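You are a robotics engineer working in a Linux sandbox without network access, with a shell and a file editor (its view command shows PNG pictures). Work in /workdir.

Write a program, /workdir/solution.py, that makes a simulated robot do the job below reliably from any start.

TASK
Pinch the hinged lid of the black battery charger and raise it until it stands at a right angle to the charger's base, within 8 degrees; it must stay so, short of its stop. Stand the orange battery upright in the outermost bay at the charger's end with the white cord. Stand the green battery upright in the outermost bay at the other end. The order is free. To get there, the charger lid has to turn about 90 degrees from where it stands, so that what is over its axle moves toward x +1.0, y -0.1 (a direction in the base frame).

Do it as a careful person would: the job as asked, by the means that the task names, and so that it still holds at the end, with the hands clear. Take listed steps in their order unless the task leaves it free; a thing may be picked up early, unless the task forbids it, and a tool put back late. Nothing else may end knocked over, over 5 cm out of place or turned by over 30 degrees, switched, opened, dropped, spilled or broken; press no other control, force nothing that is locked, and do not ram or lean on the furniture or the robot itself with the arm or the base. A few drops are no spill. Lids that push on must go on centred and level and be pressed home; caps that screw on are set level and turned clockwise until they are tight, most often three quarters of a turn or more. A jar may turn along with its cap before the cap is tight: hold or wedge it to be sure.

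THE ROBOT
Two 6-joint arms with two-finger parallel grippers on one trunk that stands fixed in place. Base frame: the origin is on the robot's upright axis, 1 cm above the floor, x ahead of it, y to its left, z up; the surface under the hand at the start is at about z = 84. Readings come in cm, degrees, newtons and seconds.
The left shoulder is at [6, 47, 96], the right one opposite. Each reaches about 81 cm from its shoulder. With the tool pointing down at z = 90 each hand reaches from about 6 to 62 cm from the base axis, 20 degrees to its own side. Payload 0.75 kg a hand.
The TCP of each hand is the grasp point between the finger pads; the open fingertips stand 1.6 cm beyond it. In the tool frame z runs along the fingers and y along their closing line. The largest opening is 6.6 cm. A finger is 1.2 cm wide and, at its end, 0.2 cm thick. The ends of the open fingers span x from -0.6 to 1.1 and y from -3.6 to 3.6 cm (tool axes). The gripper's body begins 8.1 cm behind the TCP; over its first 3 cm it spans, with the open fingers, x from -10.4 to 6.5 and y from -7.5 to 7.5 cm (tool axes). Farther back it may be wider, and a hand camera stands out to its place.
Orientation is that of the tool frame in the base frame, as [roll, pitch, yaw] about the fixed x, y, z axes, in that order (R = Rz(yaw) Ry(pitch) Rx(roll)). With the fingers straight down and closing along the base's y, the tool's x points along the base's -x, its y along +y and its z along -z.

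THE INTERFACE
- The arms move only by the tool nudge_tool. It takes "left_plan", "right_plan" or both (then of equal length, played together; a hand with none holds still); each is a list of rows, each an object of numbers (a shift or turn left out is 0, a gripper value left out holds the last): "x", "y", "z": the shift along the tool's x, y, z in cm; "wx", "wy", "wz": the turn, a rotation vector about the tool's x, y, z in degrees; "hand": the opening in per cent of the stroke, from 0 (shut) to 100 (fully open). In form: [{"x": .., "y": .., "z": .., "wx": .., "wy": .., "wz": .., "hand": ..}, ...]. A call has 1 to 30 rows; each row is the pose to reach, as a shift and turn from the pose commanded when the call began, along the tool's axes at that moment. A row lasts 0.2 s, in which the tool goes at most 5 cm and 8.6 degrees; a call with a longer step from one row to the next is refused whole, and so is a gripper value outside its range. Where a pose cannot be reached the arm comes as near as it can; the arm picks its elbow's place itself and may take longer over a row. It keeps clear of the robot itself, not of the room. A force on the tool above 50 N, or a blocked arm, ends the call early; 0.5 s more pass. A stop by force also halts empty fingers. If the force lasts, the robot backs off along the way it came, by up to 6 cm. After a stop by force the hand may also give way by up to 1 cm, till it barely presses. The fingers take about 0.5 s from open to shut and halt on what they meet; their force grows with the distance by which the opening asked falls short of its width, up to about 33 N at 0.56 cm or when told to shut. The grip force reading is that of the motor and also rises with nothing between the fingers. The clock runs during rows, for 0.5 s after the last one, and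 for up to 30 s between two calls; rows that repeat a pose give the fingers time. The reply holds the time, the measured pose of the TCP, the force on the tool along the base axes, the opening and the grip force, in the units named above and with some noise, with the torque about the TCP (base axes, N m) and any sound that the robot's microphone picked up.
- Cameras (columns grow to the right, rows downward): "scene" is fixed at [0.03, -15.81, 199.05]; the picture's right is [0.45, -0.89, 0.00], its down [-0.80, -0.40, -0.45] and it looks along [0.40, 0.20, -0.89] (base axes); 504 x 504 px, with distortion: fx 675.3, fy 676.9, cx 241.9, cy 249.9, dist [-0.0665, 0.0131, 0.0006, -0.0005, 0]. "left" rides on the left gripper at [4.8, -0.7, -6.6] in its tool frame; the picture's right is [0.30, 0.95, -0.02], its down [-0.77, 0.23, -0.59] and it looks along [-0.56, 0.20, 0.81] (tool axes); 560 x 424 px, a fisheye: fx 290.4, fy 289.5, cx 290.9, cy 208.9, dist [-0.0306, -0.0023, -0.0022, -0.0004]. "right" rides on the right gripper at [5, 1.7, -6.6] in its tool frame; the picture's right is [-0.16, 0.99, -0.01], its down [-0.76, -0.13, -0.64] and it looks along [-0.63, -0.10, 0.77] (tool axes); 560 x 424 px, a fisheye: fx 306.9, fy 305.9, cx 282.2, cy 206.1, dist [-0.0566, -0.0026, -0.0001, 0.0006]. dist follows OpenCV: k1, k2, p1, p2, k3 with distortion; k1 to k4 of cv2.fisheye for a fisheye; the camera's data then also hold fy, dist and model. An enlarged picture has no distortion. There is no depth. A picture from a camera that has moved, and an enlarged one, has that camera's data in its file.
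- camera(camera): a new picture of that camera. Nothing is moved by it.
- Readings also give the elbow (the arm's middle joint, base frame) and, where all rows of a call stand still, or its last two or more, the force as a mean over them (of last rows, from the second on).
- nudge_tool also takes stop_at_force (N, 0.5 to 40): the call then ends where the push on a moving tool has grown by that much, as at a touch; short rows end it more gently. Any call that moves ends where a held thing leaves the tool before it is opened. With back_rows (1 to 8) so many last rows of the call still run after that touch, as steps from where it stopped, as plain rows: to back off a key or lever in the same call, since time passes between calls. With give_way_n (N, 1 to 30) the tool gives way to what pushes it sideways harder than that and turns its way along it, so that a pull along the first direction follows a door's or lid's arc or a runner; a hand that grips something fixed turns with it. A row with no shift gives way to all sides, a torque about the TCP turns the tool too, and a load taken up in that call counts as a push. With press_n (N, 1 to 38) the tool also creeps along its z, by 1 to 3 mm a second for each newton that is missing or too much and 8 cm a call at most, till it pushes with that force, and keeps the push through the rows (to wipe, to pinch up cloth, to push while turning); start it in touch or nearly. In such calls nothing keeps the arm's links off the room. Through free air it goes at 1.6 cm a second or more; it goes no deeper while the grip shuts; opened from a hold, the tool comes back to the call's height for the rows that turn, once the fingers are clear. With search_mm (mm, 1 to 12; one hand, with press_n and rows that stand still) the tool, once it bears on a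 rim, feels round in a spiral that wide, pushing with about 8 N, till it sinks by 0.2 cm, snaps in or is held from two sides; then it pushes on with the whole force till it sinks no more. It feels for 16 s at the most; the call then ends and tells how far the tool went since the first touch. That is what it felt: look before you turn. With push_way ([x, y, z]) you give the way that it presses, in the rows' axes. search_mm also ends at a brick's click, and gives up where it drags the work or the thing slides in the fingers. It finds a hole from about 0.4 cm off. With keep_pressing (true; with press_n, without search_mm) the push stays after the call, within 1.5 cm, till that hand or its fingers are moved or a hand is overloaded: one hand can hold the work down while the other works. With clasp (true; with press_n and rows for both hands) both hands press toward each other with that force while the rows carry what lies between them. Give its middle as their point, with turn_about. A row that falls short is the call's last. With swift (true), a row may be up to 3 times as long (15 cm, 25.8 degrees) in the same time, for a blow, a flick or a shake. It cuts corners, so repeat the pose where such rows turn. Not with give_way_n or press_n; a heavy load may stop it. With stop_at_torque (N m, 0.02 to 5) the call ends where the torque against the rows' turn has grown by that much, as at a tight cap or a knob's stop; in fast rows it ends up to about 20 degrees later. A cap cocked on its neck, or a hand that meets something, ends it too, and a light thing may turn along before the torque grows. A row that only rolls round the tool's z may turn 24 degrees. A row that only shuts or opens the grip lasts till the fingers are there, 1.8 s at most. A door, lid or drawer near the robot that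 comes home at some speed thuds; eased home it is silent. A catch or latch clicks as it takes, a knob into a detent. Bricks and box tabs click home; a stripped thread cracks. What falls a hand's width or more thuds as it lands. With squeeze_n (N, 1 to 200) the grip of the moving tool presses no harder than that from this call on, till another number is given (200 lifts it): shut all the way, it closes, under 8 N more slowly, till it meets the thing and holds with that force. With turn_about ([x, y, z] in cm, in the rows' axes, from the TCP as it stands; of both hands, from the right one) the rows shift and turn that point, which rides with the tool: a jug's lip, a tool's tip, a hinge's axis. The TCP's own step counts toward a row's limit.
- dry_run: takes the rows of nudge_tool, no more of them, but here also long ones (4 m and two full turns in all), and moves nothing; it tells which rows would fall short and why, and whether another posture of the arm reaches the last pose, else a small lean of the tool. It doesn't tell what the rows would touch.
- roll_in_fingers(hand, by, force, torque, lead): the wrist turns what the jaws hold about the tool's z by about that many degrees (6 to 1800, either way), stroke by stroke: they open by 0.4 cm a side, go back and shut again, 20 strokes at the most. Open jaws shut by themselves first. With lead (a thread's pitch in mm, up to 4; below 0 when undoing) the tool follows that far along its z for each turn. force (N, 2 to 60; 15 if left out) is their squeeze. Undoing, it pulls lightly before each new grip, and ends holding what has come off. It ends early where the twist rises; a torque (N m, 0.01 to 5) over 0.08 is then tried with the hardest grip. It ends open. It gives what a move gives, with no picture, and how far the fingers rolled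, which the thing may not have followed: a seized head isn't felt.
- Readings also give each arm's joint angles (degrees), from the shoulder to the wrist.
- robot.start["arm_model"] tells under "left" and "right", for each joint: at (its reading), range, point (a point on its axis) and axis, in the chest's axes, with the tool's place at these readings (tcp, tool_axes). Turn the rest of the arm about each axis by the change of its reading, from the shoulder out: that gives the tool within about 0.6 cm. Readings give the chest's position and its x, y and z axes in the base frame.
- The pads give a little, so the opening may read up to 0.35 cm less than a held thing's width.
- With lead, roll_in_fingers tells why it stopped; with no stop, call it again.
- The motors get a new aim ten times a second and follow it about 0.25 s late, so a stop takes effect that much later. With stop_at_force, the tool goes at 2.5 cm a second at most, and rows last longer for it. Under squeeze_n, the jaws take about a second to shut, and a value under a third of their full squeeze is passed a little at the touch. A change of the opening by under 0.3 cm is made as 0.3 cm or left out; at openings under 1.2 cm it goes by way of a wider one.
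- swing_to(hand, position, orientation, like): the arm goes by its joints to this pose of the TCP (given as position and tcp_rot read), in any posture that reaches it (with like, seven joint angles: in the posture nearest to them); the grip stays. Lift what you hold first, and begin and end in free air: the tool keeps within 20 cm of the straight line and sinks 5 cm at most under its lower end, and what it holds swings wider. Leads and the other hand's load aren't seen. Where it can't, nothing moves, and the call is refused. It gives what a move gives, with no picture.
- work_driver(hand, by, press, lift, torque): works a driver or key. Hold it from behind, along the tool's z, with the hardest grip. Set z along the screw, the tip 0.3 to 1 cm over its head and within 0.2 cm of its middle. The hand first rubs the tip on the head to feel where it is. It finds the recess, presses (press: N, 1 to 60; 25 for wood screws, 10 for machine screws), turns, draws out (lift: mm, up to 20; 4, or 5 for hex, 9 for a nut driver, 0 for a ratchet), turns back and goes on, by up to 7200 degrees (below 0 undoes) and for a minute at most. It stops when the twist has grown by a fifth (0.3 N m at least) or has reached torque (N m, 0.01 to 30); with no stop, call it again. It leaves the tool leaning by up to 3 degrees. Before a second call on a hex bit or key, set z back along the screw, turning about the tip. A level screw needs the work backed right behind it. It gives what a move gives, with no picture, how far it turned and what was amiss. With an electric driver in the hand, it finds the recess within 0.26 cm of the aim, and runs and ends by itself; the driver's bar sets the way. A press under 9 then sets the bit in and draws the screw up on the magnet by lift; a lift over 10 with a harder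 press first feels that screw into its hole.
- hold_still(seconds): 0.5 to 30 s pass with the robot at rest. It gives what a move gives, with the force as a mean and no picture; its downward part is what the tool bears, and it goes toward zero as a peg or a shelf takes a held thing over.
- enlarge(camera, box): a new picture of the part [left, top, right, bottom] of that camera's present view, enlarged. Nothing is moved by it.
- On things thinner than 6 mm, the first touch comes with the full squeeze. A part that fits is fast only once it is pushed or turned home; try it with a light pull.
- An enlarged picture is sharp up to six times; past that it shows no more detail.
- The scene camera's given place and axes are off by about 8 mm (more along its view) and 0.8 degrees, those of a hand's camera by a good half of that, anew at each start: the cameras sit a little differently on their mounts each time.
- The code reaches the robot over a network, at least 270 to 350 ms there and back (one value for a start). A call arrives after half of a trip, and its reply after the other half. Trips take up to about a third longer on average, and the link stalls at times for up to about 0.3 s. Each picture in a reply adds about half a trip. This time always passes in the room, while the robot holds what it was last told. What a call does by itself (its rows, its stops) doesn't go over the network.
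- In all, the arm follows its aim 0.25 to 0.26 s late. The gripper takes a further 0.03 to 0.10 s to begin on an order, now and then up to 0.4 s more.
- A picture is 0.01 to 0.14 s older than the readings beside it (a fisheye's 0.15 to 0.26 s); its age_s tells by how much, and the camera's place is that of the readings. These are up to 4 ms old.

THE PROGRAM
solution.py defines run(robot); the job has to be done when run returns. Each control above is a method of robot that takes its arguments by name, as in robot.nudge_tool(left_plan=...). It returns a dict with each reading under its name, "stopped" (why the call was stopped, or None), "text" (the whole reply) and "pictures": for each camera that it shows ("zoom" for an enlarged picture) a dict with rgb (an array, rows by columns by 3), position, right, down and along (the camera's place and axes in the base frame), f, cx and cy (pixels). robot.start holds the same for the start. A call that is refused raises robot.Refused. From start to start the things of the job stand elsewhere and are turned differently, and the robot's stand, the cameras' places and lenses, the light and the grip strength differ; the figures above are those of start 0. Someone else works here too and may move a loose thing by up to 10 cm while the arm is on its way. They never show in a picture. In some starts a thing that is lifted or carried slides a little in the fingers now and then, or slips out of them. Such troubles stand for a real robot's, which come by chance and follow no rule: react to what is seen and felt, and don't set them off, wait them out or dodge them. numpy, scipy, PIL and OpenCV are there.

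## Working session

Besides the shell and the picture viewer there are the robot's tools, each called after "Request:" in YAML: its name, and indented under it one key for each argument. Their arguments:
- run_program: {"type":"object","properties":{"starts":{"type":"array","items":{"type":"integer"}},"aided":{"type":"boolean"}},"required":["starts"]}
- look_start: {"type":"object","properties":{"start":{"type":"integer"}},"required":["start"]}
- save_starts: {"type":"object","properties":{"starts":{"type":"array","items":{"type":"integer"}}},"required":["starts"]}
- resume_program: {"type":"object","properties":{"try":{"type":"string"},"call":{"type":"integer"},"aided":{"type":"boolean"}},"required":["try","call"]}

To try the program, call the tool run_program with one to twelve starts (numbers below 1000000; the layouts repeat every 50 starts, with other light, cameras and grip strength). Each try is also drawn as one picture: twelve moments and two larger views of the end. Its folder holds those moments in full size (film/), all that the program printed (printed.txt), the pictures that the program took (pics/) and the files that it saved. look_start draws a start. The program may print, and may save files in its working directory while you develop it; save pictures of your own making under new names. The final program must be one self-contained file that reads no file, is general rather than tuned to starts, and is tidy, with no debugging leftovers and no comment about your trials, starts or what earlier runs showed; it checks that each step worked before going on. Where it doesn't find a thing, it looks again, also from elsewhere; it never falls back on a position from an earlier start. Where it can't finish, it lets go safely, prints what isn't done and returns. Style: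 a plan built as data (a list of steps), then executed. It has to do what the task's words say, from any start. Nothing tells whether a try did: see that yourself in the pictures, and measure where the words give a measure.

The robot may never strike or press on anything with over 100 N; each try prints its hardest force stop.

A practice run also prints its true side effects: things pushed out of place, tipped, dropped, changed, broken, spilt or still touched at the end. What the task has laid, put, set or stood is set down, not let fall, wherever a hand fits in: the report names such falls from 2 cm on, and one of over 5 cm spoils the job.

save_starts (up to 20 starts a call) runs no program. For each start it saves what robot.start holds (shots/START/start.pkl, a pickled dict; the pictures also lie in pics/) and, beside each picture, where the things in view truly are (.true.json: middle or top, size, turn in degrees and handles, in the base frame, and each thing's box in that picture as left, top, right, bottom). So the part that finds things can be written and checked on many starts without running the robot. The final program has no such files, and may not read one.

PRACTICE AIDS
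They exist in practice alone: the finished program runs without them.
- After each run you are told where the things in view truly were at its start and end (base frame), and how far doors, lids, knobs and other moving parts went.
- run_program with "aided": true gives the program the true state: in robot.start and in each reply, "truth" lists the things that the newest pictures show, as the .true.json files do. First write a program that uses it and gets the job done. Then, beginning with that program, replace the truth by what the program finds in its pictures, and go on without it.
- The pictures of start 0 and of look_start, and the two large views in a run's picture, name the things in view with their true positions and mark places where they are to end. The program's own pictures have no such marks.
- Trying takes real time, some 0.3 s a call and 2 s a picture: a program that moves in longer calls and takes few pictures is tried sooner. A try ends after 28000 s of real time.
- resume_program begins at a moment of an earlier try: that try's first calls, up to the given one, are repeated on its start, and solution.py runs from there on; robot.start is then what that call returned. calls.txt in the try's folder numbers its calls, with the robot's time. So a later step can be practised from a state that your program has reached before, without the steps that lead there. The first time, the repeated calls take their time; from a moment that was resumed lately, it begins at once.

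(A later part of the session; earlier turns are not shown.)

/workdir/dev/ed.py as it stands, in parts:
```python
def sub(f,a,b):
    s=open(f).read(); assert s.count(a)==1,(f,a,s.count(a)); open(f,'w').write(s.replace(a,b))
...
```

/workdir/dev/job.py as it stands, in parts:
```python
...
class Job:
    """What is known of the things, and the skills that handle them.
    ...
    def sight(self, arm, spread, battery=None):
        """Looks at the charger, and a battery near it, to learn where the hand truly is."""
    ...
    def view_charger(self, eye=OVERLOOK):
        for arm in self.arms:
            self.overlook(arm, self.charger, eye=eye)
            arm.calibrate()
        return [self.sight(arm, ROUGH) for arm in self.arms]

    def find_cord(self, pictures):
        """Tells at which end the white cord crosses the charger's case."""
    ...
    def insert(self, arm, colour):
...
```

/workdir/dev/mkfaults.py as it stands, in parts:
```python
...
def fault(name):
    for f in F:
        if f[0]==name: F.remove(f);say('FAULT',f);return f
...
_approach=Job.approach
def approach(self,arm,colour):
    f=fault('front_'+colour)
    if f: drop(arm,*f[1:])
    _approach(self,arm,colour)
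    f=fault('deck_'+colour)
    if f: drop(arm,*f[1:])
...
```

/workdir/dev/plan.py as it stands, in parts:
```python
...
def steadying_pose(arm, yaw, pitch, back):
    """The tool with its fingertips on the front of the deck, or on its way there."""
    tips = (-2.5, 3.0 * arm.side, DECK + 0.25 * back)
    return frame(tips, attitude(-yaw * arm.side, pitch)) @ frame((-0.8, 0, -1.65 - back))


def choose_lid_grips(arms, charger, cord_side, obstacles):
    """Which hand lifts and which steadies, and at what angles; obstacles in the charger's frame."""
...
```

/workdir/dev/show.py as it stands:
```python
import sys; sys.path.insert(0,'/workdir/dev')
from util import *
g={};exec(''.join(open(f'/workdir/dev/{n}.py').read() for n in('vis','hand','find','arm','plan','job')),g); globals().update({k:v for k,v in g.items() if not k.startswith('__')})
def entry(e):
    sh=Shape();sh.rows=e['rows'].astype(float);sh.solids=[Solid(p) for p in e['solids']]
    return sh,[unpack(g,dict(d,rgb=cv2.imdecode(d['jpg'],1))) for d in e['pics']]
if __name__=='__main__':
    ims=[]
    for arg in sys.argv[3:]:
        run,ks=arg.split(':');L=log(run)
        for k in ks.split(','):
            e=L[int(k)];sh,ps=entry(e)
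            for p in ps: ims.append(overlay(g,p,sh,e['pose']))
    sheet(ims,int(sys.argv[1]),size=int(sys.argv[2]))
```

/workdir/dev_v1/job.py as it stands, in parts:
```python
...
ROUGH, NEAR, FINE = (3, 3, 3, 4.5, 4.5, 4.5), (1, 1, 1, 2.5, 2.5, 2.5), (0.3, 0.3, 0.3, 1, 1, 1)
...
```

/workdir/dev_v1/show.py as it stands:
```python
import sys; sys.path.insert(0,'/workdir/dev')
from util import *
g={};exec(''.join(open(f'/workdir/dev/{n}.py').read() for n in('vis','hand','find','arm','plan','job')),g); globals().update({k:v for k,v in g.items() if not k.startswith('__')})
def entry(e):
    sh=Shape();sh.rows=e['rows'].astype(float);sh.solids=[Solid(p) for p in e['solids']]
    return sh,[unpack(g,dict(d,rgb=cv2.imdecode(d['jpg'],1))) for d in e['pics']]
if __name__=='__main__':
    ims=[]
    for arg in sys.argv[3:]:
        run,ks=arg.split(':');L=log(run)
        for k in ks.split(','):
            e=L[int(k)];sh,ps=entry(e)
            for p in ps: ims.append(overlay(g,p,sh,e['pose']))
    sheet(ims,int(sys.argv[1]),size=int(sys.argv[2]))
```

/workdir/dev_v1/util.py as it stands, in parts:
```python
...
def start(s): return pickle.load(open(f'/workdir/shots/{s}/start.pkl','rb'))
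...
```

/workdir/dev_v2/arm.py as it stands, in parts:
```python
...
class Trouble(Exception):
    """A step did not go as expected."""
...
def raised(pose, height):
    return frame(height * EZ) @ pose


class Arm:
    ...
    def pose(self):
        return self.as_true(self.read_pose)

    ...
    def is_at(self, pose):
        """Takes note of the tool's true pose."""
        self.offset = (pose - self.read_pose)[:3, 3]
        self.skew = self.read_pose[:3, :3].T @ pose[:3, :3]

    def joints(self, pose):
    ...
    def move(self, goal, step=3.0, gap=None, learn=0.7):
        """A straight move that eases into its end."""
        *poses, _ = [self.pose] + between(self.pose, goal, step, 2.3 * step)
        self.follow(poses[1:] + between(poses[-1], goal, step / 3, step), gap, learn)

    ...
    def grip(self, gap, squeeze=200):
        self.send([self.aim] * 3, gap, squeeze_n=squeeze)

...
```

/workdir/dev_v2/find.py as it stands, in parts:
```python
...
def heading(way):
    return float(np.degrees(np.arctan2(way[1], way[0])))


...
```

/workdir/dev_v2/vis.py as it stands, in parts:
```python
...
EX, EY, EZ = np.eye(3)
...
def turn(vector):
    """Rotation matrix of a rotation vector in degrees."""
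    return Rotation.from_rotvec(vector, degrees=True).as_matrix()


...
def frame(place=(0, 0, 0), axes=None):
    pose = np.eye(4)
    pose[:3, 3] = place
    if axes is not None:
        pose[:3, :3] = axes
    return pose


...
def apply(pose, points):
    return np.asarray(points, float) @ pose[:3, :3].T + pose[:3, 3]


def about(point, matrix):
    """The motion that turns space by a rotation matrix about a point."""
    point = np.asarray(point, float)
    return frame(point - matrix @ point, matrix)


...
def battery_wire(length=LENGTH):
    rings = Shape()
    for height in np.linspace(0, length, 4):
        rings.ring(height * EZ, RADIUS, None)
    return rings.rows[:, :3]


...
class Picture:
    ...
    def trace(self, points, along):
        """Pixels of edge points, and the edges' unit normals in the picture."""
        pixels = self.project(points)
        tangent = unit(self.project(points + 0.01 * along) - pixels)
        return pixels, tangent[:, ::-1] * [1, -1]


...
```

View /workdir/runs/016_start27/film.png

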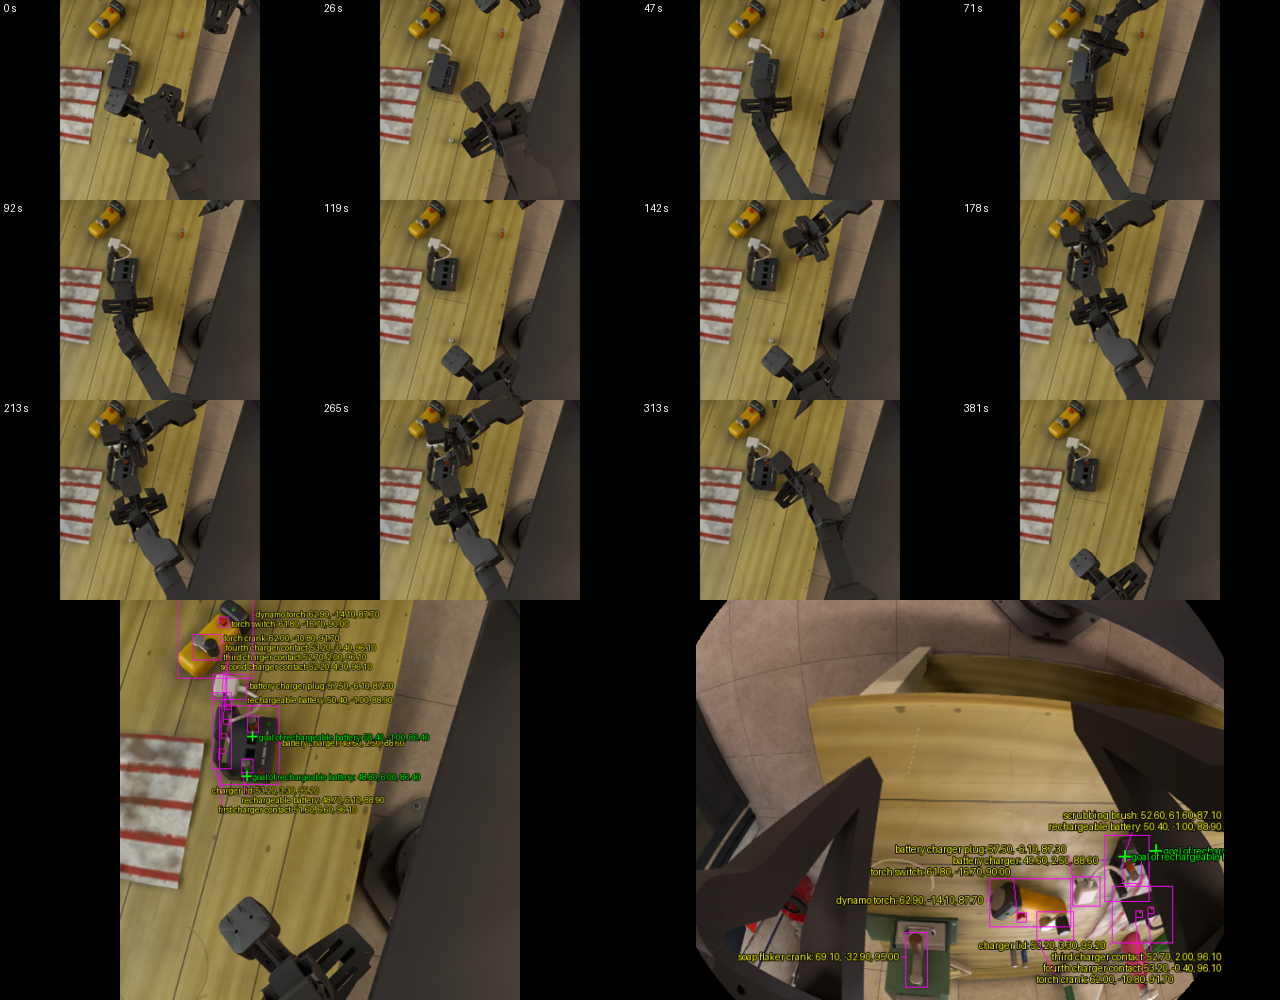

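```bash
cd /workdir && cat /tmp/p.py | head -20; cat > /tmp/h.py <<'E'
import sys; sys.path.insert(0,'/workdir/dev')
from show import *
import glob,re,types
for d in sorted(glob.glob('/workdir/runs/01[36]_start*')):
    s=int(d.split('start')[1]);T=open(d+'/trace.txt').read().split('\n')
    rb=types.SimpleNamespace(start=start(s),Refused=Exception);j=Job(rb)
    nums=lambda l:[float(x) for x in re.findall(r'-?\d+\.\d*',l)]
    v=nums([l for l in T if l.startswith('SURVEY')][0]);ch=frame(v[1:4],turn(v[4]*EZ))
    pts=np.vstack([battery_wire()+nums(l)[1:4] for l in [l for l in T if l.startswith('FOUND')][:2]])
    a,l,b,h=choose_lid_grips(j.arms,ch,-1,pts)
    print(s,b.name,h,l,b.joints(ch@steadying_pose(b,*h,0)).round(0))
E
python3 /tmp/h.py
```

```text
import sys,time; sys.path.insert(0,'/workdir/dev')
from util import *
g={};exec(''.join(open(f'/workdir/dev/{n}.py').read() for n in('vis','hand','find','arm','plan')),g); globals().update({k:v for k,v in g.items() if not k.startswith('__')})
class R: pass
def setup(s):
    r=R();r.start=start(s);arms=[Arm(r,n,dict(r.start)) for n in('left','right')]
    T=json.load(open(f'/workdir/shots/{s}/pics/000_scene.true.json'))['things']
    ch=[t for t in T if t['name']=='battery charger'][0];lid=[t for t in T if t['name']=='charger lid'][0]
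    C=frame([*ch['centre'][:2],85],turn(heading(np.subtract(lid['pivot'],lid['handles'][0]))*EZ))
    B=sorted([frame([*t['centre'][:2],85]) for t in T if t['name']=='rechargeable battery'],key=lambda b:b[1,3])
    return arms,C,B
def obst(C,others):
    S=charger_shape(90).solids
    low=[x for x in S if x.points[:,2].max()<3.1];high=[x for x in S if x.points[:,2].max()>3.1]
    return [apply(C,wire(low)),np.vstack([apply(C,wire(high)),apply(C@lid_turn(90),lid_shape().rows[::4,:3])]),apply(C,Solid(corners((1,-7,0),(9,-13,4.5))).wire())]+[apply(b,battery_wire()) for b in others]
if __name__=='__main__':
  for s in (0,3,10,14,15,21,29,34):
    arms,C,B=setup(s);out=[]
    for k,side in enumerate((-1,1)):
        t=time.time();bay=C@frame((0,3.6*side,1.2));P=TransferPlanner(arms,C,bay,obst(C,[B[1] if k==0 else C@frame((0,-3.6,1.2))]));T=P.plan(B[k])
14 right (75, 55) (35, 30) [  49.   39.   90.   95.   19. -109.]
15 left (75, 55) (35, 40) [-41.  32. 102. -97.  28. 119.]
17 left (75, 55) (35, 30) [-40.  48.  73. -72.  33.  94.]
20 left (75, 55) (35, 40) [-33.  34.  98. -87.  35. 116.]
23 right (60, 40) (35, 40) [ 39.  40.  78.  25.  25. -35.]
3 left (75, 55) (35, 40) [-35.  29. 107. -98.  31. 123.]
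12 right (75, 55) (35, 30) [  45.   42.   84.   84.   24. -101.]
13 right (75, 55) (35, 20) [ 42.  45.  78.  78.  23. -93.]
16 left (75, 55) (35, 30) [-33.  32. 101. -92.  32. 118.]
18 left (75, 55) (35, 30) [-33.  30. 105. -96.  30. 121.]
19 right (75, 55) (35, 20) [  45.   42.   84.   86.   20. -100.]
20 left (75, 55) (35, 40) [-33.  34.  98. -87.  35. 116.]
22 right (75, 55) (35, 20) [  45.   40.   87.   89.   21. -105.]
24 left (75, 55) (35, 40) [-34.  33. 100. -89.  34. 117.]
25 left (75, 55) (35, 30) [-41.  38.  91. -88.  27. 109.]
26 right (75, 55) (35, 30) [  43.   36.   94.   94.   24. -113.]
27 left (75, 55) (35, 30) [-38.  40.  87. -87.  25. 105.]
28 left (75, 55) (35, 30) [-38.  35.  97. -95.  26. 115.]
```

```bash
cd /workdir/dev && python3 - <<'E'
from ed import *
sub('job.py','''        return [self.sight(arm, ROUGH) for arm in self.arms]

''','''        pictures = [self.sight(arm, ROUGH) for arm in self.arms]
        self.anchor(pictures)
        return pictures

    def anchor(self, pictures):
        """Shifts and turns the charger's pose, with those of the hands, to agree with their readings."""
        left, right = self.arms
        yaw = heading((left.read_pose - right.read_pose)[:, 3]) - heading((left.pose - right.pose)[:, 3])
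        motion = (frame(-(left.offset + right.offset) / 2)
                  @ about((left.pose + right.pose)[:3, 3] / 2, turn(yaw * EZ)))
        self.charger = motion @ self.charger
        for arm, picture in zip(self.arms, pictures):
            arm.is_at(motion @ arm.pose)
            picture.pose = motion @ picture.pose

''')
sub('job.py','> 5.5:','> 6:')
s=open('mkfaults.py').read()
s=s.replace('''    _approach(self,arm,colour)
''','''    f=fault('at_'+colour)
    if f:
        b=arm.pose@arm.held;goal=apply(self.charger,f[1]);d=goal-b[:3,3]
        arm.move(frame(d*[1,1,0]+max(d[2],0)*EZ)@arm.pose,1.0);b=arm.pose@arm.held
        arm.move(frame(goal-b[:3,3])@about(b[:3,3],turn(self.charger[:3,:3]@f[2]))@arm.pose,1.0)
        arm.grip(6.6);arm.move(raised(arm.pose,4));raise Trouble('dropped')
    _approach(self,arm,colour)
''')
open('mkfaults.py','w').write(s)
E
python3 mkfaults.py "{29:[('at_orange',(-5.0,-3,0.8),(-30,0,0))],31:[('at_green',(-5.0,3,0.8),(30,0,0))],32:[('at_orange',(-2.3,-3,4.0),(-25,0,0))],33:[('at_green',(-7.5,3,0.8),(0,25,0))],35:[('at_orange',(0.4,-3,4.4),(-15,10,0))]}" && sh build.sh "debug.py faults.py"
```

```text
(no output)
```

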